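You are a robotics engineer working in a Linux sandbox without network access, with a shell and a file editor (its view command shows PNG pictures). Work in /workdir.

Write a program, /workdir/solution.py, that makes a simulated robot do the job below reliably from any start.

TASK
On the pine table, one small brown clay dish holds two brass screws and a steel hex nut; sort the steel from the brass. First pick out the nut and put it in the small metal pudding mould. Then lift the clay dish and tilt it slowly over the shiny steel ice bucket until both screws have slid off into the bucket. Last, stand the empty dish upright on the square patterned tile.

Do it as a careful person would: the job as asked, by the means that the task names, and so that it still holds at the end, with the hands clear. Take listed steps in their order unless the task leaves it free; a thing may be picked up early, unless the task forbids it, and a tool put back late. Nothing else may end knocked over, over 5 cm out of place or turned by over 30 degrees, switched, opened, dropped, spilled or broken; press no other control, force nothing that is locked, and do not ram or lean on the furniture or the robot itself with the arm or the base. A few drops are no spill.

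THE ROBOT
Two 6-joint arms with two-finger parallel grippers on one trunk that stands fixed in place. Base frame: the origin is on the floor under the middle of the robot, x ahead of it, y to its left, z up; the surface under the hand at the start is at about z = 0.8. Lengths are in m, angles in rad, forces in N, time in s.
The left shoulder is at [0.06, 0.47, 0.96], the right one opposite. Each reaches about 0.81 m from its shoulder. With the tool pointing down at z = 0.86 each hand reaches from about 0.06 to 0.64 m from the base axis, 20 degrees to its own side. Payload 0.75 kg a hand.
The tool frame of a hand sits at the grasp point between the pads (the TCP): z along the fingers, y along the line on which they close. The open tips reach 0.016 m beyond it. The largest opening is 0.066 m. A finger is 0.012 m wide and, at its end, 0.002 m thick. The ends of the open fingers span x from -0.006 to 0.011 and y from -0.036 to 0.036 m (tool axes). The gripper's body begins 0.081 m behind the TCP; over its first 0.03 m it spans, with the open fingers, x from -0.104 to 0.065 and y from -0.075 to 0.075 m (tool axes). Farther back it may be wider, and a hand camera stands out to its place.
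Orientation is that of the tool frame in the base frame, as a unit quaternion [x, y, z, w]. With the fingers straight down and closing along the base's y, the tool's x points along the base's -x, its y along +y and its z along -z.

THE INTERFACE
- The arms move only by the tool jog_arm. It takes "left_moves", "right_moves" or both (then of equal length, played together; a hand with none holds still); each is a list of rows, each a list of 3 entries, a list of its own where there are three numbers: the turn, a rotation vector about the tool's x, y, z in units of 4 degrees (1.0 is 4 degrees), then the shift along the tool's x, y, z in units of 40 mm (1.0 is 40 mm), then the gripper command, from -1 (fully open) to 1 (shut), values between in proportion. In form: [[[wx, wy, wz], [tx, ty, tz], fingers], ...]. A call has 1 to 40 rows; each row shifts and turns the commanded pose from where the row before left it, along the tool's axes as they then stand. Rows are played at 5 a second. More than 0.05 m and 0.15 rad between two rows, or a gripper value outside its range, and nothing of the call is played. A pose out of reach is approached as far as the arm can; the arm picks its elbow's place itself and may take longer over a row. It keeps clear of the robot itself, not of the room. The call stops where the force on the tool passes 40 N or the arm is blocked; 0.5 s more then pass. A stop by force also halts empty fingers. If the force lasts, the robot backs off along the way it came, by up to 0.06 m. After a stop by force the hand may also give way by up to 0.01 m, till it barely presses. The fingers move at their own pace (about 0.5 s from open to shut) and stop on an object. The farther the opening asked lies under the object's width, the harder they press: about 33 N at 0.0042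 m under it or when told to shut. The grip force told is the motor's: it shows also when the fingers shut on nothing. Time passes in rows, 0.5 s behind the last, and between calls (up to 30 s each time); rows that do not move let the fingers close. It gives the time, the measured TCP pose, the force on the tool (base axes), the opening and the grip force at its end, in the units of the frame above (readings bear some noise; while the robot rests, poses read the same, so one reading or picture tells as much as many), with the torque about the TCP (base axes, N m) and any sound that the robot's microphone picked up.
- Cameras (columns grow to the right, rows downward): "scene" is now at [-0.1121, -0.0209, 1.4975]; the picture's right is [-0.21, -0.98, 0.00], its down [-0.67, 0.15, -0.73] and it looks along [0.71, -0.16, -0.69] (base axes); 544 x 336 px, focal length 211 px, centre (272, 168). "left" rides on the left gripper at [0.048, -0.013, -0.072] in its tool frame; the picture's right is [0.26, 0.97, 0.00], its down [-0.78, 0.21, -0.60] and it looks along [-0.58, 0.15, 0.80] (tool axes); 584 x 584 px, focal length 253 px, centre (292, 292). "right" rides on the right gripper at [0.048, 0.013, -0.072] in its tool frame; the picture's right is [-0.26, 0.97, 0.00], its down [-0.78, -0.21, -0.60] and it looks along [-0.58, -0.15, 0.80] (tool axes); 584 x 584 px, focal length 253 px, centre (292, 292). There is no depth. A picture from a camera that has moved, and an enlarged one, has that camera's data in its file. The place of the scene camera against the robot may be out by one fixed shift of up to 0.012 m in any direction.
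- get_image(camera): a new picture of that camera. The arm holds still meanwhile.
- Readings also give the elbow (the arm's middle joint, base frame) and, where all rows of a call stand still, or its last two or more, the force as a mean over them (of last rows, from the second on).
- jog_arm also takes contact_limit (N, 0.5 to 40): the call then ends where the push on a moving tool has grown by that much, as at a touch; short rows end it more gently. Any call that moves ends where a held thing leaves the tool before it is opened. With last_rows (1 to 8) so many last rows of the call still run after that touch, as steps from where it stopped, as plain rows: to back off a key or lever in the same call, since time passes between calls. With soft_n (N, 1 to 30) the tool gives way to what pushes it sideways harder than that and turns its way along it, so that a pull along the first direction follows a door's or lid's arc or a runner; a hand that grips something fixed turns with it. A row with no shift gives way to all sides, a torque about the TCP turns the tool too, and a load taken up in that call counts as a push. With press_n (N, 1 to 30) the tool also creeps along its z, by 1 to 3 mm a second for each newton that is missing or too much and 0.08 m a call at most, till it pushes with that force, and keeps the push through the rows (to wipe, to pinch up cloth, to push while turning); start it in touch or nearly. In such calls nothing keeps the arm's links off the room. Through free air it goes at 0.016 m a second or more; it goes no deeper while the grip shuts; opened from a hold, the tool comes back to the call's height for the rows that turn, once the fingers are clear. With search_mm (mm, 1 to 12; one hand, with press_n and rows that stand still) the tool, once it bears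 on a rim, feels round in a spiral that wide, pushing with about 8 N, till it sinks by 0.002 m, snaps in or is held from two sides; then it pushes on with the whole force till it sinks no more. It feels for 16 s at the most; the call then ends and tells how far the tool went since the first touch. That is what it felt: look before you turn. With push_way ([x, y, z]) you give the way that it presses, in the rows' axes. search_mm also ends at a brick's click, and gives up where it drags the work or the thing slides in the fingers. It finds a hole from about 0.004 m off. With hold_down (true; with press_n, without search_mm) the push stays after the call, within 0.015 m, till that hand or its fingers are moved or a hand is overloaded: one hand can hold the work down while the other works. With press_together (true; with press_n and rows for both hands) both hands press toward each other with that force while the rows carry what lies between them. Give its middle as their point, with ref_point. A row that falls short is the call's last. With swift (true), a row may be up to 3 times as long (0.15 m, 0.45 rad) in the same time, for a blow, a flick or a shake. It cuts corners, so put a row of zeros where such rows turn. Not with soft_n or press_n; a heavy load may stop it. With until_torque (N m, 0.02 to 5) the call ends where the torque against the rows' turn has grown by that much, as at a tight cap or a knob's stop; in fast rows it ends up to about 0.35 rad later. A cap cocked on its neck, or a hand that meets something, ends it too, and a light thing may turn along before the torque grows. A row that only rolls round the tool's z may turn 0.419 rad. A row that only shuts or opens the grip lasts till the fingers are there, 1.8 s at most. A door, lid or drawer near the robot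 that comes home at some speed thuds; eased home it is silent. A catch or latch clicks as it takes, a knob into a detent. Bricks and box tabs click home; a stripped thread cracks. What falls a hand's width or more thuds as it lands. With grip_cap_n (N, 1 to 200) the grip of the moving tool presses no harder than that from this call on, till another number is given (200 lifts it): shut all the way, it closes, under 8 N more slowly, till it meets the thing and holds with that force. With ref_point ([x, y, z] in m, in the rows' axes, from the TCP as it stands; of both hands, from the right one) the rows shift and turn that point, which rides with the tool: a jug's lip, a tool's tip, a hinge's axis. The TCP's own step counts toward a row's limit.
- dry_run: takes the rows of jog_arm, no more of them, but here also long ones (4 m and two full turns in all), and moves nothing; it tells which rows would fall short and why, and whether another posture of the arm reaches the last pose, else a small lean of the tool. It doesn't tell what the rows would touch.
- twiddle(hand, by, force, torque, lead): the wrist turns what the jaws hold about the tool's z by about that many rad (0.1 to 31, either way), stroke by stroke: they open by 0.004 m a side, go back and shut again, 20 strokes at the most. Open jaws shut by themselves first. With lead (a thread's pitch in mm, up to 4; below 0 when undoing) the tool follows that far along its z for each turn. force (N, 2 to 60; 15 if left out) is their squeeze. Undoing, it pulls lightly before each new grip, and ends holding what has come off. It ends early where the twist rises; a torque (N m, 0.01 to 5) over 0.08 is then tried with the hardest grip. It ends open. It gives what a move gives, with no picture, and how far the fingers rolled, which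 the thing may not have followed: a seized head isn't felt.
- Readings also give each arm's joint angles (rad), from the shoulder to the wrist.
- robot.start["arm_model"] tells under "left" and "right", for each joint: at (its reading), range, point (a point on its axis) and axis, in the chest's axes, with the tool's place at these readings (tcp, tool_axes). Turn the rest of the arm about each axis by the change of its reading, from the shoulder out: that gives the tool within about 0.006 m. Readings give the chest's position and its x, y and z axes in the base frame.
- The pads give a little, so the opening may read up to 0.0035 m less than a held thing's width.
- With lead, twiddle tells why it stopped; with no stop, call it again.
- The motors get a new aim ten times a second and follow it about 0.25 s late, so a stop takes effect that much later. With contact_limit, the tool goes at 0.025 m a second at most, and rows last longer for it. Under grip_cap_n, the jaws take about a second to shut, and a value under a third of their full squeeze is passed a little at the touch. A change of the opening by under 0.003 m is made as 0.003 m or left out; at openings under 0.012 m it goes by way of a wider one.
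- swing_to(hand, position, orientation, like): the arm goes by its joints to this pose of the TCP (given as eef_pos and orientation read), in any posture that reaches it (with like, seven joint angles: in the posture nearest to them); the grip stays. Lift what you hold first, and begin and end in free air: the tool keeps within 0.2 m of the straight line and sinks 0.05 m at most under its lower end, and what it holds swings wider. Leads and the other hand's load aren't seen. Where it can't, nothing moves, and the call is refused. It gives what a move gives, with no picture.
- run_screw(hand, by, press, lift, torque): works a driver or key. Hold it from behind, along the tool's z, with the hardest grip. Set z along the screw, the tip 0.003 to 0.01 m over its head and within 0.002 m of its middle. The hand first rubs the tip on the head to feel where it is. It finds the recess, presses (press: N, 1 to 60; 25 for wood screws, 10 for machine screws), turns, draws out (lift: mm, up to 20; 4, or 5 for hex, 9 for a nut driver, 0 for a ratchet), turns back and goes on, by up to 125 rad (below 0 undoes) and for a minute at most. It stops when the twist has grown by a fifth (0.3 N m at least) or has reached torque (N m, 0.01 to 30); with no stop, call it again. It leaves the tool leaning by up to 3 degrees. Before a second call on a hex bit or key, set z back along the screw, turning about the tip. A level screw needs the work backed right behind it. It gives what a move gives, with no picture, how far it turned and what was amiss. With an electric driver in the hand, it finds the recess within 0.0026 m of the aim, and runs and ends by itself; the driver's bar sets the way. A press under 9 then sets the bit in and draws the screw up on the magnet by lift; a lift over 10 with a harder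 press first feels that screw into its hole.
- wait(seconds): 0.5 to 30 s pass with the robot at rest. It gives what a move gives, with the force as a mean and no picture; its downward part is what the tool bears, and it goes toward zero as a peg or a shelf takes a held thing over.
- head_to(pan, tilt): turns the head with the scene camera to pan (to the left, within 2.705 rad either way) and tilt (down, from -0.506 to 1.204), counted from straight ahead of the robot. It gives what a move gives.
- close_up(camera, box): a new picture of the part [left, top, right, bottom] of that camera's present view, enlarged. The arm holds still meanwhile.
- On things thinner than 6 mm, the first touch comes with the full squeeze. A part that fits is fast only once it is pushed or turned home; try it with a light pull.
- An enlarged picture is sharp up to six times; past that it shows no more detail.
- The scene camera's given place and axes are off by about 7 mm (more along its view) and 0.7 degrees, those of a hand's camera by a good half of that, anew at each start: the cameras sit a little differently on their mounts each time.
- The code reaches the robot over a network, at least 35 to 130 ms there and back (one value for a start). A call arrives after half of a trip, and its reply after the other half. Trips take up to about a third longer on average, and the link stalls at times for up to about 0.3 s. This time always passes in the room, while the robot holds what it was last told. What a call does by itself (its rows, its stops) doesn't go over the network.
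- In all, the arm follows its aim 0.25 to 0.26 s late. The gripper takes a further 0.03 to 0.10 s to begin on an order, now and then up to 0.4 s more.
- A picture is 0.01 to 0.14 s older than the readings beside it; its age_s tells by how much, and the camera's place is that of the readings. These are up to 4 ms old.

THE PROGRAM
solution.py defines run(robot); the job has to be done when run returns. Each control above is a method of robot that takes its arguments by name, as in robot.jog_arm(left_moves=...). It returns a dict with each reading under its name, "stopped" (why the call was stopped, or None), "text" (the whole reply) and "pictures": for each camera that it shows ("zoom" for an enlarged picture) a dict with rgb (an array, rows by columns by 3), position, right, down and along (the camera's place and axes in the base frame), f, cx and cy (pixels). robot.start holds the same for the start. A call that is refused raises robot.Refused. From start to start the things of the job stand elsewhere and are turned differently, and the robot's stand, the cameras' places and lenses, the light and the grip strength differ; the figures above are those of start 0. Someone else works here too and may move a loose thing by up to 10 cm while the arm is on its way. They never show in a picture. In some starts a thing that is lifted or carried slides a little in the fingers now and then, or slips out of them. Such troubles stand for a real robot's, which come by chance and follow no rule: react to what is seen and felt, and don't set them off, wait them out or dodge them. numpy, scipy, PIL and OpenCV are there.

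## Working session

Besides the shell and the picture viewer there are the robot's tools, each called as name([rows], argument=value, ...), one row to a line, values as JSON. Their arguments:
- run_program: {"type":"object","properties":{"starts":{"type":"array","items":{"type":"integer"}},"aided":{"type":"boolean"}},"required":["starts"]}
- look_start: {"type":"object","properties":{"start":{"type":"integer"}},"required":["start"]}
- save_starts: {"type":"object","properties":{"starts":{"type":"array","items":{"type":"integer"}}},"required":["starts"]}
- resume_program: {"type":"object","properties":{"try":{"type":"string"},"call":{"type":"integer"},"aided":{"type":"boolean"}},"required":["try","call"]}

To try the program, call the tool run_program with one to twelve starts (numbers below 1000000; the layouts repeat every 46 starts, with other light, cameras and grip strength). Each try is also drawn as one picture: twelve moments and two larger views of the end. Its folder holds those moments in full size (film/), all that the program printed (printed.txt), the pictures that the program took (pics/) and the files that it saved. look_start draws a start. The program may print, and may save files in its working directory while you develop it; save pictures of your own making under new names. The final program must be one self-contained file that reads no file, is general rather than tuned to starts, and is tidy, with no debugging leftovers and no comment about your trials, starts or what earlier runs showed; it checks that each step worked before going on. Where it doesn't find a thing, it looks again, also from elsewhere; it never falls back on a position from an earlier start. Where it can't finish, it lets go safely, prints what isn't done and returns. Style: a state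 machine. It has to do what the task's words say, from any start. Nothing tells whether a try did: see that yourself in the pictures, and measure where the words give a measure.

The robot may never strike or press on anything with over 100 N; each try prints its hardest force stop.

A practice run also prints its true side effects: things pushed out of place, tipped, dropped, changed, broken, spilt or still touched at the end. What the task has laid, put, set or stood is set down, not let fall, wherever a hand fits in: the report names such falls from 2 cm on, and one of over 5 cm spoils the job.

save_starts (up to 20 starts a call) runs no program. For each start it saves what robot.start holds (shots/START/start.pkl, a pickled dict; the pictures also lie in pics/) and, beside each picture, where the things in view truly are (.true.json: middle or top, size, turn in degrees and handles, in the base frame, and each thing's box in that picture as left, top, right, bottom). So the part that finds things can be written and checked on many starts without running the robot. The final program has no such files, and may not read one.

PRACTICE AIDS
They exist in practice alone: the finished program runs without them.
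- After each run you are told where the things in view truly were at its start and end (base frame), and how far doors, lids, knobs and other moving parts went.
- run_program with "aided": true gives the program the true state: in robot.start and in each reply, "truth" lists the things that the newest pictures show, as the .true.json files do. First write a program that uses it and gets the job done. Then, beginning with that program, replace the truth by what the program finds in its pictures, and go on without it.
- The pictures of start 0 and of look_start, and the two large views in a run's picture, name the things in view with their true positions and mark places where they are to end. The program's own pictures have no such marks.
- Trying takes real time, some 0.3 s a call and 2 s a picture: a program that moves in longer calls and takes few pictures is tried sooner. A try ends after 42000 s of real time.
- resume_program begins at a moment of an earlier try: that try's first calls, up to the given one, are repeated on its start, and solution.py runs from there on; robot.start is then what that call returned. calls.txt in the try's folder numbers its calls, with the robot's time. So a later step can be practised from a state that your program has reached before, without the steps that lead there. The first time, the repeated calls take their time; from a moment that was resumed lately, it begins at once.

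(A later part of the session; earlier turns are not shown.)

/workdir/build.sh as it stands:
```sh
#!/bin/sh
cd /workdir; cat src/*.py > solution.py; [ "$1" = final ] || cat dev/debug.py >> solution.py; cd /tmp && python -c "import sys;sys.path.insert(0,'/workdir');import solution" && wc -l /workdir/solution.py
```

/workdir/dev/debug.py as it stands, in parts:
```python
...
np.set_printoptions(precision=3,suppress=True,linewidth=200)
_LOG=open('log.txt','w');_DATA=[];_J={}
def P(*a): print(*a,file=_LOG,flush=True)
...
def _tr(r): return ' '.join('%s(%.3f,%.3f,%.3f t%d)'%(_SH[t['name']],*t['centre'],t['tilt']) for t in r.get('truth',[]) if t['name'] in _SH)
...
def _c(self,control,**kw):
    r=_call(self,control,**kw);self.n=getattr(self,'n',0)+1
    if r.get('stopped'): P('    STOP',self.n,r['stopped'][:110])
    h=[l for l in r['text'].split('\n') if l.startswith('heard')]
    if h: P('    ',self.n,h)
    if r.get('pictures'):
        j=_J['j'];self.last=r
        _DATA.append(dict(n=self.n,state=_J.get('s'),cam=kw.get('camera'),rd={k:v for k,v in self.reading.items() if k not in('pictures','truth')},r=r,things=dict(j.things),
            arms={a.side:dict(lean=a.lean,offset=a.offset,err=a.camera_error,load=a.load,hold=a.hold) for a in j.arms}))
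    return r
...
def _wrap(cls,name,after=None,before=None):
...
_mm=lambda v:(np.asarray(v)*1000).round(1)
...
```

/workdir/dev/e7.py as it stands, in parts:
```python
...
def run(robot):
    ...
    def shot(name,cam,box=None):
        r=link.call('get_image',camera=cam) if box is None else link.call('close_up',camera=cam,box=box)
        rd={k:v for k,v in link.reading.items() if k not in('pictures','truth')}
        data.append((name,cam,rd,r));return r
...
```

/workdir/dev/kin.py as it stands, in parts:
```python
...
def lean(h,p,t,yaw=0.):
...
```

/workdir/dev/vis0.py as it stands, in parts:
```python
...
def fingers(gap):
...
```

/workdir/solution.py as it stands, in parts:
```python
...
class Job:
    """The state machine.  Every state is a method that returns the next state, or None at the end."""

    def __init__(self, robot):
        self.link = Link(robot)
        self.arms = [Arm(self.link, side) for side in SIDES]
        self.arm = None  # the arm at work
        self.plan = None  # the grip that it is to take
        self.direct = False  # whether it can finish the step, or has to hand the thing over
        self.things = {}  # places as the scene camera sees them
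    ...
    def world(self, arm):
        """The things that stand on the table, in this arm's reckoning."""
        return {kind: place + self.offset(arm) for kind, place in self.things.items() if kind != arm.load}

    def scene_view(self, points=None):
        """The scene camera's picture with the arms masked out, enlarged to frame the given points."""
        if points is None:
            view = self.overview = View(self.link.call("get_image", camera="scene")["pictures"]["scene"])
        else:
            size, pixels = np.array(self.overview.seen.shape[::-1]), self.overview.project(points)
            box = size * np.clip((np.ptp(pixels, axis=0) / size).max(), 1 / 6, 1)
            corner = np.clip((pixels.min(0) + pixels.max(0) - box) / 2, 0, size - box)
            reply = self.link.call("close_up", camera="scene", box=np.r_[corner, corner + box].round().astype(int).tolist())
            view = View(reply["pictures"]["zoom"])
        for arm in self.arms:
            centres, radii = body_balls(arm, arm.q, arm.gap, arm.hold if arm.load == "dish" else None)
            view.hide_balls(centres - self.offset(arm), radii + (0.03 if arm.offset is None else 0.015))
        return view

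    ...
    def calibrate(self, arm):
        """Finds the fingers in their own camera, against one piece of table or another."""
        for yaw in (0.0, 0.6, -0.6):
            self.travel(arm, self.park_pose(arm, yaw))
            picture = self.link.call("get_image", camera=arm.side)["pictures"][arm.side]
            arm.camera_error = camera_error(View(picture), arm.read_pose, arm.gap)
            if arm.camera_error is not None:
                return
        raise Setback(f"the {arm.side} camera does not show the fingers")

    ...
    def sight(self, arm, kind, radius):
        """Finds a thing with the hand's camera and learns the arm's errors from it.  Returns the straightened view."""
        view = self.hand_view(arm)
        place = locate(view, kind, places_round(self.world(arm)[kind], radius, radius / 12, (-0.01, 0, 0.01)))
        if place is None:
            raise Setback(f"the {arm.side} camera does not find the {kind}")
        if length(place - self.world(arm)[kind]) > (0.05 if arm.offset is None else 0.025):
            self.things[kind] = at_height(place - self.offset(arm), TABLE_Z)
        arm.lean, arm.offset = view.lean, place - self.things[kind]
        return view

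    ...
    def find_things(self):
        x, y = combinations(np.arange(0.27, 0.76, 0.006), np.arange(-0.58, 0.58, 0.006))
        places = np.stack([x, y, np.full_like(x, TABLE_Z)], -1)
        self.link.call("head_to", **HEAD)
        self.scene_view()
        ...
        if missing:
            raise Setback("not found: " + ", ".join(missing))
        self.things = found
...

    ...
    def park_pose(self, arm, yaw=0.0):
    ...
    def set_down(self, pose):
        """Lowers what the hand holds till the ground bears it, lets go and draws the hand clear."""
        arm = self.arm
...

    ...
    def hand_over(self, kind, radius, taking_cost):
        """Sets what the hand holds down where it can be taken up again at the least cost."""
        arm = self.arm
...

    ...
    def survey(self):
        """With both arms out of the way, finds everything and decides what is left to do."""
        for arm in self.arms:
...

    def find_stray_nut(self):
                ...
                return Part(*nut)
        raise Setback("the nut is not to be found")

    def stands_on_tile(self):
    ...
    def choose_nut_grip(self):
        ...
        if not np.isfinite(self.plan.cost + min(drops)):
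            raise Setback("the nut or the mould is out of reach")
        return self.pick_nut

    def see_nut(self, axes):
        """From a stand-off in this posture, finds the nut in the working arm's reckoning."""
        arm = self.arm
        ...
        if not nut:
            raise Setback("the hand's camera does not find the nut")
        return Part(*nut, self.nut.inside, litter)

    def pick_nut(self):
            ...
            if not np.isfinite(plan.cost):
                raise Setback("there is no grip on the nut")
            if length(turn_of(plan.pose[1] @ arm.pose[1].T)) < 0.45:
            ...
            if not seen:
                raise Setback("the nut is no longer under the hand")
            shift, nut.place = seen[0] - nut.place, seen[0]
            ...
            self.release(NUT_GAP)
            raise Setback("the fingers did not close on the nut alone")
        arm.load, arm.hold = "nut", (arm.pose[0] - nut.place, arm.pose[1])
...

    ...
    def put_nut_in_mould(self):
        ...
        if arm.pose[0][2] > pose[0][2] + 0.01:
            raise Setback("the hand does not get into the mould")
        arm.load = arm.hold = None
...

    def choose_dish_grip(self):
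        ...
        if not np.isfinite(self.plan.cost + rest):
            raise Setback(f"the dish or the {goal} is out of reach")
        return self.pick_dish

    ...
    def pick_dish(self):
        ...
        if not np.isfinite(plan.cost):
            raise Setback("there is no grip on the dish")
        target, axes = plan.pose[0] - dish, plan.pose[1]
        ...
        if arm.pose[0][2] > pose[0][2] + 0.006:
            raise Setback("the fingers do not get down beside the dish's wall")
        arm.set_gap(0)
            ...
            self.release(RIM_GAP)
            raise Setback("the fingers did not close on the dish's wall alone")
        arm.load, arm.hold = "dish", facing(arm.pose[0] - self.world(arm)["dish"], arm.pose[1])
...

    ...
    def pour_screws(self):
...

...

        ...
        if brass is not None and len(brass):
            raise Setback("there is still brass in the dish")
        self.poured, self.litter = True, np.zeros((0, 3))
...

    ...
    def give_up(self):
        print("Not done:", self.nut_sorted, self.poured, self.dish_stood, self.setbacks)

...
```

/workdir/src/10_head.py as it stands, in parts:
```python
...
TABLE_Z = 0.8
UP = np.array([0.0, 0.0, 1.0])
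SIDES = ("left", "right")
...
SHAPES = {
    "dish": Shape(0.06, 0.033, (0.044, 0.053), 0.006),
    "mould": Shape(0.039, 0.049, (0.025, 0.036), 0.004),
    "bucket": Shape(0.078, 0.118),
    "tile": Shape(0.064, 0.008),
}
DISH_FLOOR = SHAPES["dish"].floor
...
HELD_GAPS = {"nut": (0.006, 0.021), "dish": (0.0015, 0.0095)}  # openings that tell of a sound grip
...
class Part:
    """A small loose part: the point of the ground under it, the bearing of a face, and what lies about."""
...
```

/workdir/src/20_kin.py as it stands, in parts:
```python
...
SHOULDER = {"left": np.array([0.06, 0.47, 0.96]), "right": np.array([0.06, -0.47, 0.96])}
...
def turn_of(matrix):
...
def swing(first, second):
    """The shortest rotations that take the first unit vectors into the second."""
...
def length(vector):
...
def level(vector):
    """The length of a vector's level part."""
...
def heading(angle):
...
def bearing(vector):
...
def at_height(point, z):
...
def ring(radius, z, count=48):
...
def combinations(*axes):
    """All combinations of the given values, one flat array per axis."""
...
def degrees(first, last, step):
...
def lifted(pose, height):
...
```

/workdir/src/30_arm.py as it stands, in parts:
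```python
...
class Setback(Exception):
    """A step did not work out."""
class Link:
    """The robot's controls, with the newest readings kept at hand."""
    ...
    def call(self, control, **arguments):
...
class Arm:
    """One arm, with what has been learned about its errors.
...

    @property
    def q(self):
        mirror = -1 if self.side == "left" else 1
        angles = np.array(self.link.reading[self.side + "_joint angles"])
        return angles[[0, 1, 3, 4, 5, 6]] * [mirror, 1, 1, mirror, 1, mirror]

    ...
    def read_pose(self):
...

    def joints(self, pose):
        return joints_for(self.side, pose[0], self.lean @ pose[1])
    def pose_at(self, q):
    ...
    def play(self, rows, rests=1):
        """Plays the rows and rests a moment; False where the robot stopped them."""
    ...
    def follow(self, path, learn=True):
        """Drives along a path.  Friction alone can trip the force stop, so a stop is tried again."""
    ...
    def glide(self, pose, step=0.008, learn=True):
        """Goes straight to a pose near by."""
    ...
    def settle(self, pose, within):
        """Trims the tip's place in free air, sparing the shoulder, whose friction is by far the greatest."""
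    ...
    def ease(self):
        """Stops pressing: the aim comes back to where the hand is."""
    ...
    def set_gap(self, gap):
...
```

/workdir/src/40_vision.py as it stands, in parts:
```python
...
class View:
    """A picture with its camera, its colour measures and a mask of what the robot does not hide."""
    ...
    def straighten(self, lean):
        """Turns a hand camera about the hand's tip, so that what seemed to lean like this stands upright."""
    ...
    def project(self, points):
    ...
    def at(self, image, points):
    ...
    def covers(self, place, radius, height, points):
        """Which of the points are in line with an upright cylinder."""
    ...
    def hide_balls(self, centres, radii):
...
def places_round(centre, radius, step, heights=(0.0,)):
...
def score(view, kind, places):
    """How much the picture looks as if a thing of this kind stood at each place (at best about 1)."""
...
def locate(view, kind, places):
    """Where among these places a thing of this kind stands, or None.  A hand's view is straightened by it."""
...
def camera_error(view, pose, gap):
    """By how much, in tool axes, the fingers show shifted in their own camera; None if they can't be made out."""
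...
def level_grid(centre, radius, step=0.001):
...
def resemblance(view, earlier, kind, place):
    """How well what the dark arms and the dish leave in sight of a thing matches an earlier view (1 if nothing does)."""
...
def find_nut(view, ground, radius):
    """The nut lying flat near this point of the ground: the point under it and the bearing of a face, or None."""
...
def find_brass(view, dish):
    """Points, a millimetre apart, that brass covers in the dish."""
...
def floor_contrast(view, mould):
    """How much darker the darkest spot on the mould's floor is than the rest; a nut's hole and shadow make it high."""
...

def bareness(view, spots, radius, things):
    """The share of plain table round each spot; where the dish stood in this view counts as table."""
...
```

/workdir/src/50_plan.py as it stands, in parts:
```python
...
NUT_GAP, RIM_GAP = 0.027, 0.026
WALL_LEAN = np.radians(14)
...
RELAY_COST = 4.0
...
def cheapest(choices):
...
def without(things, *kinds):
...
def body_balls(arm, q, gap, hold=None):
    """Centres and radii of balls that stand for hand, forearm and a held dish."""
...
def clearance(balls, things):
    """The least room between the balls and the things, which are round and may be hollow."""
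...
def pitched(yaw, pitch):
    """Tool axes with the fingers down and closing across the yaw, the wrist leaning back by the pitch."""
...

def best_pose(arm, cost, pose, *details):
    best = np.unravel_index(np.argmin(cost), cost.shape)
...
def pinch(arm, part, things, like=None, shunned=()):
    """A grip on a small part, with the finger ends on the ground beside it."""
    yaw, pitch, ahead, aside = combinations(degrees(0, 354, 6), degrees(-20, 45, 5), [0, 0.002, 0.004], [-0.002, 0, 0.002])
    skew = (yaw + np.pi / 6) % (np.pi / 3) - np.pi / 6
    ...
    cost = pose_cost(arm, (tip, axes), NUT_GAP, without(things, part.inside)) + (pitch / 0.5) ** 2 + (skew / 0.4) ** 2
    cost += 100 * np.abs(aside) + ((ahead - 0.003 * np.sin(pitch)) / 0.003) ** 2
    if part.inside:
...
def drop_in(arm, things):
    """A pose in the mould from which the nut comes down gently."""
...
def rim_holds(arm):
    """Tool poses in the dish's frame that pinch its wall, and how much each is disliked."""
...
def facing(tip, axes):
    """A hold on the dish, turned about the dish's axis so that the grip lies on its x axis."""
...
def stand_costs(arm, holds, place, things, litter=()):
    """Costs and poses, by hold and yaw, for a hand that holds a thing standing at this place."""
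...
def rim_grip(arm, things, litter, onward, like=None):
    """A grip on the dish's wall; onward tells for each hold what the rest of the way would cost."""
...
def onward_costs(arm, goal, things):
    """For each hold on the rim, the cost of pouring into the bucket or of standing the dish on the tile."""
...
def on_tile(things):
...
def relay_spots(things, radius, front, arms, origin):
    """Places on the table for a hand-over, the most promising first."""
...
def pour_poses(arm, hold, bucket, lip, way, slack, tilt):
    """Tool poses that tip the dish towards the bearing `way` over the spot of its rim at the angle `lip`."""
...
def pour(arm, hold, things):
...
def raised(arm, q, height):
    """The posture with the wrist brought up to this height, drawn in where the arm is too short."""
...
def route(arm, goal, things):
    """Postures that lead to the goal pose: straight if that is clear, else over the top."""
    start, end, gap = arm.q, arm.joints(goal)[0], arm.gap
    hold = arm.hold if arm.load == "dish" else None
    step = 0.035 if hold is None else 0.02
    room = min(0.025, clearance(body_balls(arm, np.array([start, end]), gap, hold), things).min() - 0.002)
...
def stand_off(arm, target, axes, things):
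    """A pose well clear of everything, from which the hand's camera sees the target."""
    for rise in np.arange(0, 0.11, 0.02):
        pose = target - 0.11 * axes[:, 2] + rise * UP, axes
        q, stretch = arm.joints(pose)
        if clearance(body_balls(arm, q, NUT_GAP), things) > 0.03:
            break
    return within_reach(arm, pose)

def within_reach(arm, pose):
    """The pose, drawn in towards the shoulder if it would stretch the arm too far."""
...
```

View /workdir/v/a.png

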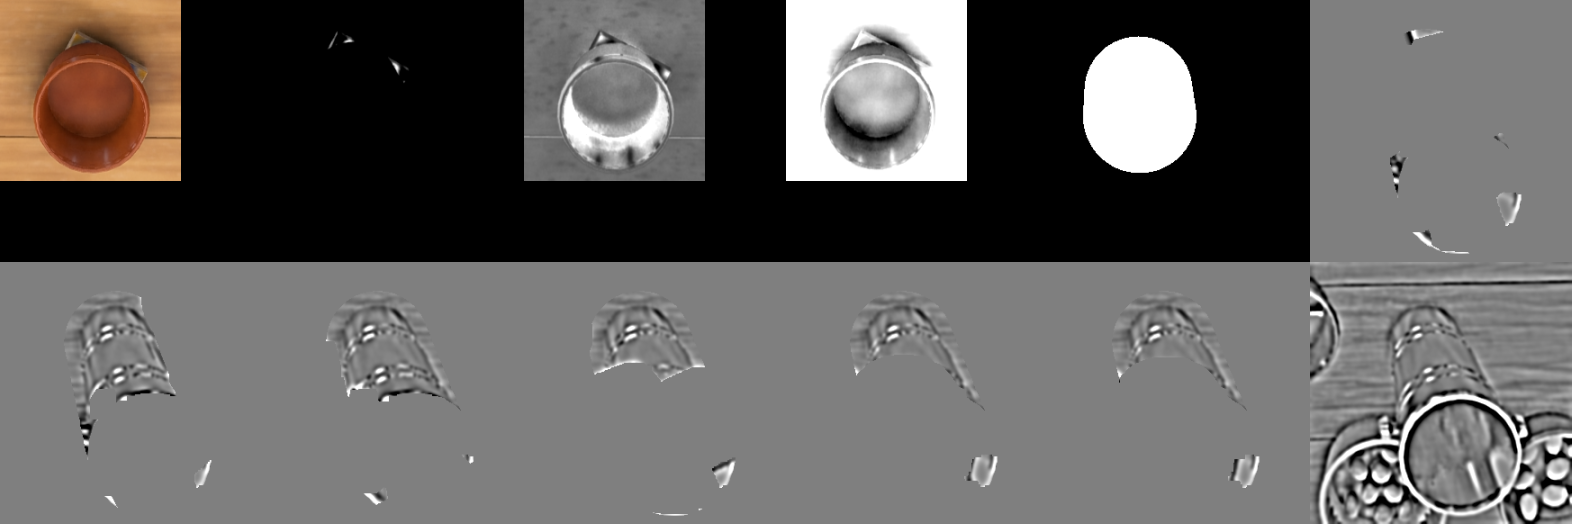

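```bash
cd /workdir && cat > src/60_job.py <<'E'


# ---------------------------------------------------------------- the job

HEAD = {"pan": 0.0, "tilt": 0.85}
MOST_SETBACKS, MOST_STEPS = 8, 100


class Job:
    """The state machine.  Every state is a method that returns the next state, or None at the end."""

    def __init__(self, robot):
        self.link = Link(robot)
        self.arms = [Arm(self.link, side) for side in SIDES]
        self.arm = self.arms[0]  # the arm at work
        self.plan = None  # the grip that it is to take
        self.direct = False  # whether it can finish the step, or has to hand the thing over
        self.onward = {}  # for each arm, what the rest of the step costs with each hold on the dish
        self.things = {}  # places as the scene camera sees them
        self.portraits = {}  # scene views of each thing at its place
        self.front = np.inf  # the table is known to reach at least this near
        self.overview = self.wide = None
        self.nut, self.litter = None, np.zeros((0, 3))
        self.failed_grips = []
        self.nut_sorted = self.poured = self.dish_stood = False
        self.setbacks = []

    def run(self):
        state = self.survey
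        for _ in range(MOST_STEPS):
            try:
                state = state()
            except Setback as setback:
                self.setbacks.append(str(setback))
                state = self.recover if len(self.setbacks) < MOST_SETBACKS else None
            if state is None:
                break
        if not (self.nut_sorted and self.poured and self.dish_stood):
            self.give_up()

    # ------------------------------------------------------------ looking

    def offset(self, arm):
        known = [each.offset for each in (arm, *self.arms) if each.offset is not None]
        return known[0] if known else np.zeros(3)

    def world(self, arm):
        """The things that stand on the table, in this arm's reckoning."""
        return {kind: place + self.offset(arm) for kind, place in self.things.items() if kind != arm.load}

    def scene_view(self, points=None):
        """The scene camera's picture with the arms masked out, enlarged to frame the given points."""
        if points is None:
            view = self.overview = View(self.link.call("get_image", camera="scene")["pictures"]["scene"])
        else:
            size, pixels = np.array(self.overview.seen.shape[::-1]), self.overview.project(points)
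            box = size * np.clip((np.ptp(pixels, axis=0) / size).max(), 1 / 6, 1)
            corner = np.clip((pixels.min(0) + pixels.max(0) - box) / 2, 0, size - box)
            box = np.r_[corner, corner + box].round().astype(int).tolist()
            view = View(self.link.call("close_up", camera="scene", box=box)["pictures"]["zoom"])
        for arm in self.arms:
            centres, radii = body_balls(arm, arm.q, arm.gap, arm.dish_hold)
            view.hide_balls(centres - self.offset(arm), radii + (0.03 if arm.offset is None else 0.015))
        return view

    def hand_view(self, arm):
        picture = self.link.call("get_image", camera=arm.side)["pictures"][arm.side]
        return hand_view(picture, arm.read_pose, arm.gap, arm.camera_error, arm.lean)

    def calibrate(self, arm):
        """Finds the fingers in their own camera, against one piece of table or another."""
        for yaw in (0.0, 0.6, -0.6):
            self.travel(arm, park_pose(arm, yaw))
            picture = self.link.call("get_image", camera=arm.side)["pictures"][arm.side]
            arm.camera_error = camera_error(View(picture), arm.read_pose, arm.gap)
            if arm.camera_error is not None:
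                return
        raise Setback(f"the {arm.side} camera does not show the fingers")

    def look_for(self, kind, centre, radius):
        """An enlarged scene view, and where it shows a thing within this radius (or None)."""
        frame = [centre + ring(radius + SHAPES[kind].reach, z, 8) for z in (0, SHAPES[kind].height)]
        view = self.scene_view(np.vstack(frame))
        return view, locate(view, kind, places_round(centre, radius, 0.004))

    def confirm(self, *kinds):
        """Makes sure that these things are still where they were."""
        for kind in kinds:
            known = self.things[kind]
            view, place = self.look_for(kind, known, 0.125)
            if place is None:
                moved = max(resemblance(view, earlier, kind, known) for earlier in self.portraits[kind]) < 0.4
                self.portraits[kind][1:] = [view]
            else:
                moved = length(place - known) > 0.015
            if moved:
                raise Setback(f"the {kind} is not where it was")

    def sight(self, arm, kind, radius):
        """Finds a thing with the hand's camera and learns the arm's errors from it.  Returns the straightened view."""
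        view = self.hand_view(arm)
        place = locate(view, kind, places_round(self.world(arm)[kind], radius, radius / 12, (-0.01, 0, 0.01)))
        if place is None:
            raise Setback(f"the {arm.side} camera does not find the {kind}")
        if length(place - self.world(arm)[kind]) > (0.05 if arm.offset is None else 0.025):
            self.things[kind] = at_height(place - self.offset(arm), TABLE_Z)
        arm.lean, arm.offset = view.lean, place - self.things[kind]
        return view

    def search(self, kind, places):
        """Takes a closer look at the likeliest places in the wide view, one after the other."""
        scores = score(self.wide, kind, places)
        for _ in range(3):
            likeliest = places[np.argmax(scores)]
            view, place = self.look_for(kind, likeliest, 0.04)
            if place is not None:
                stayed = kind in self.things and length(place - self.things[kind]) < 0.004
                self.portraits[kind] = [view] + (self.portraits[kind][1:] if stayed else [])
                return place
            scores[length(places - likeliest) < 0.06] = -1
        return None

    def find_things(self):
        x, y = combinations(np.arange(0.27, 0.76, 0.006), np.arange(-0.58, 0.58, 0.006))
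        places = np.stack([x, y, np.full_like(x, TABLE_Z)], -1)
        if self.overview is None:
            self.link.call("head_to", **HEAD)
            self.scene_view()
        self.wide = self.scene_view(np.vstack([places, places + 0.1 * UP]))
        found = {kind: self.search(kind, places) for kind in without(SHAPES, self.arm.load)}
        self.things.update({kind: place for kind, place in found.items() if place is not None})
        missing = [kind for kind, place in found.items() if place is None]
        if "tile" in missing and "tile" in self.things and length(self.things["dish"] - self.things["tile"]) < 0.12:
            missing.remove("tile")
        if missing:
            raise Setback("not found: " + ", ".join(missing))
        self.front = min(self.front, min(place[0] for place in self.things.values()) - 0.02)

    # ------------------------------------------------------------ moving

    def travel(self, arm, pose, within=None):
        arm.follow(route(arm, pose, self.world(arm)))
        if within:
            arm.settle(pose, within)

    def step_aside(self, arm):
        """Takes an arm out of the scene camera's way; with a load it stays low and over the table."""
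        if arm.load:
            self.travel(arm, arm.pose_at(np.r_[np.sign(SHOULDER[arm.side][1]) * 0.3, raised(arm, arm.q, 0.97)[1:]]))
        elif length(arm.pose[0] - park_pose(arm)[0]) > 0.05:
            self.travel(arm, park_pose(arm))

    def approach(self, target, axes):
        """Goes to where the hand's camera sees the target, and looks whether anything has moved meanwhile."""
        arm = self.arm
        self.travel(arm, stand_off(arm, target, axes, self.world(arm)))
        self.confirm(*self.world(arm))

    def set_down(self, pose):
        """Lowers what the hand holds till the ground bears it, lets go and draws the hand clear."""
        arm = self.arm
        arm.glide(lifted(pose, 0.012), 0.005)
        arm.settle(lifted(pose, 0.012), 0.003)
        for depth in np.arange(-0.007, 0.024, 0.005):
            height = arm.pose[0][2]
            arm.follow(arm.joints(lifted(pose, -depth))[0][None], learn=False)
            if depth > -0.005 and height - arm.pose[0][2] < 0.002:
                break
        arm.ease()
        self.release(0.02 if arm.load == "dish" else NUT_GAP)

    def release(self, gap):
        arm = self.arm
        arm.load = arm.hold = None
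        arm.set_gap(gap)
        tip, axes = arm.pose
        arm.glide(within_reach(arm, (tip + 0.03 * UP - 0.025 * axes[:, 2], axes)), 0.006)

    def hand_over(self, radius, taking_cost):
        """Sets what the hand holds down where it can be taken up again at the least cost."""
        arm = self.arm
        spots = relay_spots(without(self.things, arm.load), radius, self.front, self.arms, arm.pose[0])[:60]
        spots = spots[bareness(self.wide, spots, radius + 0.01, self.things) > 0.75]
        choices = []
        for spot in spots[:30:3]:
            choice = best_pose(arm, *stand_costs(arm, arm.hold, spot + self.offset(arm), self.world(arm)))
            choices.append(replace(choice, cost=choice.cost + taking_cost(spot), details=spot))
        choice = cheapest(choices)
        if not np.isfinite(choice.cost):
            raise Setback(f"there is no place to hand the {arm.load} over")
        self.travel(arm, within_reach(arm, lifted(choice.pose, 0.03)))
        self.confirm(*self.world(arm))
        self.set_down(choice.pose)
        return choice.details

    # ------------------------------------------------------------ states

    def survey(self):
        """With both arms out of the way, finds everything and decides what is left to do."""
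        for arm in self.arms:
            if arm.camera_error is None:
                self.calibrate(arm)
            self.step_aside(arm)
        self.find_things()
        if self.arm.load == "nut":
            return self.put_nut_in_mould
        if self.arm.load == "dish":
            return self.stand_dish if self.poured else self.pour_screws
        dish = self.things["dish"]
        view = self.scene_view(dish + ring(0.11, 0.015))
        self.litter = find_brass(view, dish) - dish
        nut = find_nut(view, dish + DISH_FLOOR * UP, 0.04)
        if nut:
            self.nut_sorted, self.nut = False, Part(*nut, "dish", dish + self.litter)
        elif not self.nut_sorted:
            self.nut = self.find_stray_nut()
        if not self.nut_sorted:
            return self.choose_nut_grip
        if len(self.litter):
            self.poured = False
        self.dish_stood = self.poured and stands_on_tile(view, self.things)
        return None if self.dish_stood else self.choose_dish_grip

    def find_stray_nut(self):
        for centre in [self.nut.place] if self.nut else []:
            centre = at_height(centre, TABLE_Z)
            nut = find_nut(self.scene_view(centre + ring(0.08, 0.0)), centre, 0.06)
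            if nut:
                return Part(*nut)
        raise Setback("the nut is not to be found")

    def nut_for(self, arm):
        offset = self.offset(arm)
        return replace(self.nut, place=self.nut.place + offset, litter=np.reshape(self.nut.litter, (-1, 3)) + offset)

    def choose_nut_grip(self):
        grips = [pinch(arm, self.nut_for(arm), self.world(arm)) for arm in self.arms]
        drops = [drop_in(arm, self.world(arm)).cost for arm in self.arms]
        direct = cheapest(replace(grip, cost=grip.cost + drop) for grip, drop in zip(grips, drops))
        self.direct = direct.cost <= cheapest(grips).cost + min(drops) + RELAY_COST + 1
        self.plan = direct if self.direct else cheapest(grips)
        if not np.isfinite(self.plan.cost + min(drops)):
            raise Setback("the nut or the mould is out of reach")
        self.arm = self.plan.arm
        return self.pick_nut

    def see_nut(self, axes):
        """From a stand-off in this posture, finds the nut in the working arm's reckoning."""
        arm = self.arm
        self.approach(self.nut_for(arm).place, axes)
        if self.nut.inside:
            view = self.sight(arm, "dish", 0.11)
            dish = self.world(arm)["dish"]
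            nut, litter = find_nut(view, dish + DISH_FLOOR * UP, 0.04), find_brass(view, dish)
        else:
            nut, litter = find_nut(self.hand_view(arm), self.nut_for(arm).place, 0.05), ()
        if not nut:
            raise Setback("the hand's camera does not find the nut")
        return Part(*nut, self.nut.inside, litter)

    def pick_nut(self):
        arm, plan = self.arm, self.plan
        arm.set_gap(NUT_GAP)
        for _ in range(2):
            nut = self.see_nut(plan.pose[1])
            plan = pinch(arm, nut, self.world(arm), arm.pose[1], self.failed_grips)
            if not np.isfinite(plan.cost):
                raise Setback("there is no grip on the nut")
            if length(turn_of(plan.pose[1] @ arm.pose[1].T)) < 0.45:
                break
        pose = plan.pose
        self.travel(arm, lifted(pose, 0.035))
        for _ in range(3):
            arm.glide(lifted(pose, 0.018))
            arm.settle(lifted(pose, 0.018), 0.002)
            seen = find_nut(self.hand_view(arm), nut.place, 0.012)
            if not seen:
                raise Setback("the nut is no longer under the hand")
            shift, nut.place = seen[0] - nut.place, seen[0]
            pose = pose[0] + shift, pose[1]
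            if length(shift) < 0.004:
                break
        arm.glide(lifted(pose, 0.011), 0.004)
        arm.settle(lifted(pose, 0.011), 0.001)
        arm.glide(lifted(pose, -0.003), 0.003, learn=False)
        arm.set_gap(0)
        if not 0.0125 < arm.gap < HELD_GAPS["nut"][1]:
            self.failed_grips.append(pose[1])
            self.release(NUT_GAP)
            raise Setback("the fingers did not close on the nut alone")
        arm.load, arm.hold = "nut", (arm.pose[0] - nut.place, arm.pose[1])
        arm.glide(within_reach(arm, lifted(arm.pose, 0.05)), 0.006)
        return self.put_nut_in_mould if self.direct else self.pass_nut

    def pass_nut(self):
        taker = min(self.arms, key=lambda arm: drop_in(arm, self.world(arm)).cost)
        offset, things = self.offset(taker), self.world(taker)
        self.nut = Part(self.hand_over(0.02, lambda spot: pinch(taker, Part(spot + offset, 0.0), things).cost), 0.0)
        return self.survey

    def put_nut_in_mould(self):
        arm = self.arm
        plan = drop_in(arm, self.world(arm))
        if np.isfinite(plan.cost):
            self.approach(self.world(arm)["mould"] + 0.015 * UP, plan.pose[1])
            self.sight(arm, "mould", 0.11)
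            plan = drop_in(arm, self.world(arm))
        if not np.isfinite(plan.cost):
            return self.pass_nut
        target, axes = plan.pose[0] - self.world(arm)["mould"], plan.pose[1]
        for _ in range(3):
            above = self.world(arm)["mould"] + at_height(target, 0.064), axes
            self.travel(arm, above, 0.002)
            self.sight(arm, "mould", 0.03)
            if length(self.world(arm)["mould"] + at_height(target, 0.064) - above[0]) < 0.008:
                break
        pose = self.world(arm)["mould"] + target, axes
        arm.glide(lifted(pose, 0.03), 0.006)
        arm.settle(lifted(pose, 0.03), 0.002)
        arm.glide(pose, 0.005, learn=False)
        if arm.pose[0][2] > pose[0][2] + 0.01:
            raise Setback("the hand does not get into the mould")
        arm.load = arm.hold = None
        arm.set_gap(arm.gap + 0.007)
        arm.glide(within_reach(arm, lifted(pose, 0.075)), 0.006)
        view = self.sight(arm, "mould", 0.03)
        self.nut_sorted = floor_contrast(view, self.world(arm)["mould"]) > 0.3
        return self.survey

    def choose_dish_grip(self):
        goal = "tile" if self.poured else "bucket"
        self.onward = {arm: onward_costs(arm, goal, self.world(arm)) for arm in self.arms}
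        direct = cheapest(self.dish_grip(arm, self.litter, True) for arm in self.arms)
        relayed = cheapest(self.dish_grip(arm, self.litter, False) for arm in self.arms)
        rest = min((rim_holds(arm)[1] + costs).min() for arm, costs in self.onward.items())
        self.direct = direct.cost <= relayed.cost + rest + RELAY_COST
        self.plan = direct if self.direct else relayed
        if not np.isfinite(self.plan.cost + rest):
            raise Setback(f"the dish or the {goal} is out of reach")
        self.arm = self.plan.arm
        return self.pick_dish

    def dish_grip(self, arm, litter, direct, like=None):
        things = self.world(arm)
        return rim_grip(arm, things, things["dish"] + litter, self.onward[arm] if direct else 0.0, like)

    def pick_dish(self):
        arm, plan = self.arm, self.plan
        arm.set_gap(RIM_GAP)
        self.approach(0.6 * self.world(arm)["dish"] + 0.4 * plan.pose[0], plan.pose[1])
        view = self.sight(arm, "dish", 0.11)
        dish = self.world(arm)["dish"]
        plan = self.dish_grip(arm, np.vstack([self.litter, find_brass(view, dish) - dish]), self.direct, arm.pose[1])
        if not np.isfinite(plan.cost):
            raise Setback("there is no grip on the dish")
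        target, axes = plan.pose[0] - dish, plan.pose[1]
        wall = UP + np.tan(WALL_LEAN) * heading(bearing(target))
        for _ in range(3):
            above = self.world(arm)["dish"] + target + 0.04 * wall, axes
            self.travel(arm, above, 0.003)
            self.sight(arm, "dish", 0.03)
            if length(self.world(arm)["dish"] + target + 0.04 * wall - above[0]) < 0.008:
                break
        pose = self.world(arm)["dish"] + target, axes
        arm.glide((pose[0] + 0.012 * wall, axes), 0.006)
        arm.settle((pose[0] + 0.012 * wall, axes), 0.002)
        arm.glide(pose, 0.004, learn=False)
        if arm.pose[0][2] > pose[0][2] + 0.006:
            raise Setback("the fingers do not get down beside the dish's wall")
        arm.set_gap(0)
        if not HELD_GAPS["dish"][0] < arm.gap < HELD_GAPS["dish"][1]:
            self.release(RIM_GAP)
            raise Setback("the fingers did not close on the dish's wall alone")
        arm.load, arm.hold = "dish", facing(arm.pose[0] - self.world(arm)["dish"], arm.pose[1])
        arm.glide(within_reach(arm, lifted(arm.pose, 0.035)), 0.005)
        if not self.direct:
            return self.pass_dish
        return self.stand_dish if self.poured else self.pour_screws

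    def check_hold(self):
        """Measures how the dish now sits in the fingers.  Returns the brass seen in it, or None if it is not made out."""
        arm = self.arm
        view = self.hand_view(arm)
        view.straighten(swing(UP, arm.pose[1] @ arm.hold[1][2]))
        axes = view.lean.T @ arm.read_pose[1]
        expected = view.tip - axes @ arm.hold[1].T @ arm.hold[0]
        place = locate(view, "dish", places_round(expected, 0.012, 0.003, (-0.008, -0.004, 0, 0.004)))
        if place is None:
            return None
        arm.hold = facing(view.tip - place, view.lean.T @ arm.read_pose[1])
        return find_brass(view, place)

    def pass_dish(self):
        goal = "tile" if self.poured else "bucket"
        self.check_hold()
        onward = {arm: onward_costs(arm, goal, without(self.world(arm), "dish")) for arm in self.arms}
        taker = min(self.arms, key=lambda arm: (rim_holds(arm)[1] + onward[arm]).min())
        self.things["dish"] = self.hand_over(0.06, lambda spot: rim_grip(
            taker, {**self.world(taker), "dish": spot + self.offset(taker)}, (), onward[taker]).cost)
        return self.survey

    def pour_screws(self):
        arm = self.arm
        self.check_hold()
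        plan = pour(arm, arm.hold, self.world(arm))
        if not np.isfinite(plan.cost):
            return self.pass_dish
        self.travel(arm, plan.pose, 0.005)

        def tip(first, last, step):
            poses = pour_poses(arm, arm.hold, self.world(arm)["bucket"], *plan.details, degrees(first, last, step))
            arm.follow(arm.joints(poses)[0])

        self.confirm("bucket")
        tip(0, 40, 2.5)
        try:
            self.confirm("bucket")
        except Setback:
            tip(40, 0, -4)
            raise
        tip(40, 120, 2.5)
        arm.play([], rests=8)
        tip(120, 0, -5)
        brass = self.check_hold()
        if brass is not None and len(brass):
            raise Setback("there is still brass in the dish")
        self.poured, self.litter = True, np.zeros((0, 3))
        return self.stand_dish

    def stand_dish(self):
        arm = self.arm
        self.check_hold()
        things = self.world(arm)
        plan = best_pose(arm, *stand_costs(arm, arm.hold, on_tile(things), without(things, "tile")))
        if plan.cost > RELAY_COST + 1:
            return self.pass_dish
        self.travel(arm, within_reach(arm, lifted(plan.pose, 0.045)))
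        self.confirm(*things)
        self.set_down(plan.pose)
        return self.survey

    def recover(self):
        """After a setback: lets go of what is not held soundly, draws the hand clear and looks again."""
        arm = self.arm
        if arm.load and arm.gap < HELD_GAPS[arm.load][0]:
            self.release(0.02)
        arm.glide(arm.pose_at(raised(arm, arm.q, 0.965)), 0.015)
        return self.survey

    def give_up(self):
        print("Not done:", self.nut_sorted, self.poured, self.dish_stood, self.setbacks)


def run(robot):
    Job(robot).run()
E
python - <<'E'
import re
s=open('/workdir/src/30_arm.py').read()
s=s.replace('''    def joints(self, pose):''','''    @property
    def dish_hold(self):
        return self.hold if self.load == "dish" else None

    def joints(self, pose):''')
open('/workdir/src/30_arm.py','w').write(s)
s=open('/workdir/src/50_plan.py').read()
s=s.replace('''    hold = arm.hold if arm.load == "dish" else None
''','''    hold = arm.dish_hold
''')
s=s.replace("[0, 0.002, 0.004], [-0.002, 0, 0.002])","[0, 0.002, 0.004, 0.006], [-0.002, 0, 0.002])").replace("(ahead - 0.003 * np.sin(pitch)) / 0.003","(ahead - 0.009 * np.sin(pitch)) / 0.003")
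s=s.replace('''    for rise in np.arange(0, 0.11, 0.02):
        pose = target - 0.11 * axes[:, 2] + rise * UP, axes
        q, stretch = arm.joints(pose)
        if clearance(body_balls(arm, q, NUT_GAP), things) > 0.03:
            break
''','''    back = target - 0.11 * axes[:, 2]
    for height in max(back[2], TABLE_Z + 0.14) + np.arange(0, 0.11, 0.02):
        pose = at_height(back, height), axes
        if clearance(body_balls(arm, arm.joints(pose)[0], NUT_GAP), things) > 0.03:
            break
''')
s=s.replace('''def best_pose(''','''def park_pose(arm, yaw=0.0):
    return np.array([0.3, SHOULDER[arm.side][1], 1.15]), pitched(yaw, 0.0)


def best_pose(''')
open('/workdir/src/50_plan.py','w').write(s)
s=open('/workdir/src/40_vision.py').read()
s=s.replace('''def bareness(''','''def stands_on_tile(view, things):
    """Whether the dish stands where the tile was last seen, with no more than the tile's corners showing."""
    cells = level_grid(things["dish"], 0.11)
    showing = (view.at(np.maximum(view.grey, view.blue), cells) > 0.5) & (level(cells - things["dish"]) > 0.08)
    for kind, place in without(things, "tile").items():
        showing &= ~view.covers(place, SHAPES[kind].reach + 0.004, SHAPES[kind].height, cells)
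    view.note = showing.sum()
    return length(things["dish"] - things["tile"]) < 0.022 and showing.sum() < 100


def bareness(''')
open('/workdir/src/40_vision.py','w').write(s)
s=open('/workdir/dev/debug.py').read()
s=re.sub(r"_wrap\(Job,'refresh'.*\n","""_wrap(Job,'look_for',lambda j,r,kind,c,rad:P('  look#%d'%j.link.n,kind,None if r[1] is None else _mm(r[1]-c)[:2]) if rad>0.1 and (r[1] is None or length(r[1]-c)>0.004) else 0)
def _fw(name,fmt):
    f=globals()[name]
    def g(*a,**k):
        r=f(*a,**k);t=fmt(r,*a,**k)
        if t: P('   ',name,t)
        return r
    globals()[name]=g
_fw('resemblance',lambda r,v,e,kind,p:'%s %.2f %d'%(kind,r,v.note[0]))
_fw('floor_contrast',lambda r,*a:'%.2f'%r)
_fw('stands_on_tile',lambda r,v,t:'%s %d %s'%(r,v.note,_mm(t['dish']-t['tile'])))
_fw('find_nut',lambda r,v,g,rad:'%s %s'%(None if r is None else (_mm(r[0]-g)[:2],round(np.degrees(r[1]))),np.round(v.note,2)))
def _pre(a,g):
    if g==0: a.link.call('get_image',camera=a.side);P('  pre#%d'%a.link.n,_tr(a.link.last))
def _post(a,r,g):
    if g==0: a.link.call('get_image',camera=a.side);P('  post#%d'%a.link.n,_tr(a.link.last))
if SHOOT: _wrap(Arm,'set_gap',_post,_pre)
""",s).replace("_LOG=open","SHOOT=True\n_LOG=open")
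open('/workdir/dev/debug.py','w').write(s)
E
./build.sh
```

```text
1458 /workdir/solution.py
```

run_program(starts=[8,1,7,23,3,13], aided=true)

```text
start 8: the program ran to its end; ended at 254 s after 170 calls; force stops 0; side effects: kernel dish tipped; kernel dish was dropped, not set down; picture: runs/014_start8/film.png
truly, at the start (base frame, m): hex nut middle [0.531, 0.023, 0.81], turned 93.0 degrees; flan mould middle [0.369, 0.179, 0.824], turned -41.0 degrees; small clay dish middle [0.52, 0.023, 0.817], turned 90.0 degrees; ice bucket middle [0.56, 0.193, 0.859], turned 90.0 degrees; brass screw middle [0.519, 0.003, 0.81], turned 96.0 degrees; tile coaster middle [0.404, -0.169, 0.804], turned 78.0 degrees
truly, at the end (base frame, m): flan mould middle [0.369, 0.179, 0.824], turned -42.0 degrees; small clay dish middle [0.486, 0.245, 0.853], turned -155.0 degrees; ice bucket middle [0.561, 0.195, 0.859], turned 89.0 degrees; tile coaster middle [0.404, -0.169, 0.804], turned 78.0 degrees
truly, parts that move: citrus press lever turns from 0 (shut) to 80 (open) degrees: -0 at the start, -0 to -0 on the way, -0 at the end
Not done: True False False ['the fingers did not close on the nut alone', 'there is no clear way for the left arm', 'there is still brass in the dish', 'there is still brass in the dish', 'there is still brass in the dish', 'the dish slipped from the fingers', 'not found: dish', 'not found: dish']
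['the fingers did not close on the nut alone', 'there is no clear way for the left arm', 'there is still brass in the dish', 'there is still brass in the dish', 'there is still brass in the dish', 'the dish slipped from the fingers', 'not found: dish', 'not found: dish']

start 1: the program ran to its end; ended at 1095 s after 757 calls; force stops 0; side effects: none; picture: runs/014_start1/film.png
truly, at the start (base frame, m): flan mould middle [0.37, 0.162, 0.824], turned 179.0 degrees; small clay dish middle [0.576, 0.01, 0.817], turned 90.0 degrees; ice bucket middle [0.604, 0.222, 0.859], turned -2.0 degrees; tile coaster middle [0.517, -0.137, 0.804], turned 55.0 degrees
truly, at the end (base frame, m): hex nut middle [0.37, 0.164, 0.808], turned 24.0 degrees; flan mould middle [0.37, 0.163, 0.824], turned 179.0 degrees; small clay dish middle [0.404, 0.007, 0.817], turned -13.0 degrees; ice bucket middle [0.604, 0.222, 0.859], turned -2.0 degrees; tile coaster middle [0.517, -0.137, 0.804], turned 55.0 degrees; mince ball middle [0.761, -0.068, 0.83], turned -79.0 degrees; green olive dish middle [0.771, 0.12, 0.818], turned -90.0 degrees; blue side plate middle [0.761, -0.1, 0.809], turned -90.0 degrees; mince ball middle [0.761, -0.132, 0.83], turned -102.0 degrees
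truly, parts that move: olive pitter lever turns from 0 (shut) to 80 (open) degrees: -0 at the start, -0 to -0 on the way, -0 at the end; citrus press lever turns from 0 (shut) to 80 (open) degrees: -0 at the start, -0 to -0 on the way, -0 at the end
Not done: True True False ['the right camera does not find the dish', 'there is still brass in the dish', 'there is still brass in the dish', 'there is still brass in the dish', 'there is still brass in the dish']
['the right camera does not find the dish', 'there is still brass in the dish', 'there is still brass in the dish', 'there is still brass in the dish', 'there is still brass in the dish']

start 7: the program ran to its end; ended at 29 s after 69 calls; force stops 0; side effects: none; picture: runs/014_start7/film.png
truly, at the start (base frame, m): hex nut middle [0.531, -0.036, 0.81], turned 93.0 degrees; flan mould middle [0.342, 0.244, 0.824], turned -40.0 degrees; small clay dish middle [0.52, -0.037, 0.817], turned 90.0 degrees; ice bucket middle [0.56, 0.133, 0.859], turned 90.0 degrees; brass screw middle [0.512, -0.014, 0.81], turned 89.0 degrees; brass screw middle [0.519, -0.057, 0.81], turned 96.0 degrees; tile coaster middle [0.486, -0.309, 0.804], turned 108.0 degrees
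truly, at the end (base frame, m): hex nut middle [0.531, -0.036, 0.81], turned 93.0 degrees; flan mould middle [0.342, 0.244, 0.824], turned -40.0 degrees; small clay dish middle [0.52, -0.037, 0.817], turned 90.0 degrees; ice bucket middle [0.56, 0.133, 0.859], turned 90.0 degrees; brass screw middle [0.519, -0.057, 0.81], turned 96.0 degrees; tile coaster middle [0.486, -0.309, 0.804], turned 108.0 degrees
Not done: False False False ['not found: bucket', 'not found: bucket', 'not found: bucket', 'not found: bucket', 'not found: bucket', 'not found: bucket', 'not found: bucket', 'not found: bucket']
['not found: bucket', 'not found: bucket', 'not found: bucket', 'not found: bucket', 'not found: bucket', 'not found: bucket', 'not found: bucket', 'not found: bucket']

start 23: the program ran to its end; ended at 216 s after 199 calls; force stops 0; side effects: none; picture: runs/014_start23/film.png
truly, at the start (base frame, m): hex nut middle [0.531, -0.157, 0.81], turned 93.0 degrees; flan mould middle [0.37, 0.023, 0.824], turned -71.0 degrees; small clay dish middle [0.52, -0.157, 0.817], turned 90.0 degrees; ice bucket middle [0.565, 0.041, 0.859], turned 87.0 degrees; brass screw middle [0.512, -0.134, 0.81], turned 89.0 degrees; brass screw middle [0.519, -0.177, 0.81], turned 96.0 degrees; tile coaster middle [0.52, -0.415, 0.804], turned 45.0 degrees
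truly, at the end (base frame, m): hex nut middle [0.371, 0.029, 0.808], turned 180.0 degrees; flan mould middle [0.368, 0.021, 0.824], turned -69.0 degrees; small clay dish middle [0.518, -0.406, 0.825], turned 52.0 degrees; ice bucket middle [0.565, 0.041, 0.859], turned 87.0 degrees; tile coaster middle [0.52, -0.415, 0.804], turned 45.0 degrees
['the right camera does not find the dish']

start 3: the program ran to its end; ended at 63 s after 94 calls; force stops 0; side effects: none; picture: runs/014_start3/film.png
truly, at the start (base frame, m): hex nut middle [0.47, 0.06, 0.81], turned 93.0 degrees; flan mould middle [0.352, 0.351, 0.824], turned -121.0 degrees; small clay dish middle [0.459, 0.06, 0.817], turned 90.0 degrees; ice bucket middle [0.499, 0.23, 0.859], turned 90.0 degrees; brass screw middle [0.451, 0.083, 0.81], turned 89.0 degrees; tile coaster middle [0.418, -0.206, 0.804], turned -166.0 degrees
truly, at the end (base frame, m): hex nut middle [0.344, 0.566, 0.804], turned 34.0 degrees; flan mould middle [0.352, 0.351, 0.824], turned -121.0 degrees; small clay dish middle [0.459, 0.06, 0.817], turned 90.0 degrees; ice bucket middle [0.499, 0.23, 0.859], turned 90.0 degrees; brass screw middle [0.451, 0.083, 0.81], turned 89.0 degrees; brass screw middle [0.458, 0.04, 0.81], turned 96.0 degrees; tile coaster middle [0.418, -0.206, 0.804], turned -166.0 degrees
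Not done: False False False ['the left camera does not find the mould', 'the left camera does not find the mould', 'the nut slipped from the fingers', 'the nut is not to be found', 'the nut is not to be found', 'the nut is not to be found', 'the nut is not to be found', 'the nut is not to be found']
['the left camera does not find the mould', 'the left camera does not find the mould', 'the nut slipped from the fingers', 'the nut is not to be found', 'the nut is not to be found', 'the nut is not to be found', 'the nut is not to be found', 'the nut is not to be found']

start 13: the program ran to its end; ended at 103 s after 123 calls; force stops 0; side effects: kernel dish is still touched; picture: runs/014_start13/film.png
truly, at the start (base frame, m): hex nut middle [0.581, -0.017, 0.81], turned 93.0 degrees; flan mould middle [0.449, 0.003, 0.824], turned -93.0 degrees; small clay dish middle [0.57, -0.017, 0.817], turned 90.0 degrees; ice bucket middle [0.61, 0.153, 0.859], turned 90.0 degrees; brass screw middle [0.562, 0.006, 0.81], turned 89.0 degrees; brass screw middle [0.569, -0.037, 0.81], turned 96.0 degrees; tile coaster middle [0.459, -0.197, 0.804], turned 172.0 degrees
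truly, at the end (base frame, m): hex nut middle [0.453, 0.007, 0.808], turned 112.0 degrees; flan mould middle [0.448, 0.001, 0.824], turned -94.0 degrees; small clay dish middle [0.66, -0.682, 0.968], turned 23.0 degrees; ice bucket middle [0.61, 0.153, 0.859], turned 90.0 degrees; brass screw middle [0.676, -0.671, 0.962], turned 2.0 degrees; brass screw middle [0.641, -0.688, 0.961], turned 30.0 degrees; tile coaster middle [0.459, -0.197, 0.804], turned 172.0 degrees; kitchen scale middle [0.845, -0.57, 0.809], turned -90.0 degrees; wooden pestle middle [0.652, -0.371, 0.818], turned -90.0 degrees; yellow mortar middle [0.805, -0.33, 0.841], turned -90.0 degrees
Not done: True False False ['there is no place to hand the dish over', 'there is no place to hand the dish over', 'there is no place to hand the dish over', 'there is no place to hand the dish over', 'there is no place to hand the dish over', 'there is no place to hand the dish over', 'there is no place to hand the dish over', 'there is no place to hand the dish over']
['there is no place to hand the dish over', 'there is no place to hand the dish over', 'there is no place to hand the dish over', 'there is no place to hand the dish over', 'there is no place to hand the dish over', 'there is no place to hand the dish over', 'there is no place to hand the dish over', 'there is no place to hand the dish over']
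```

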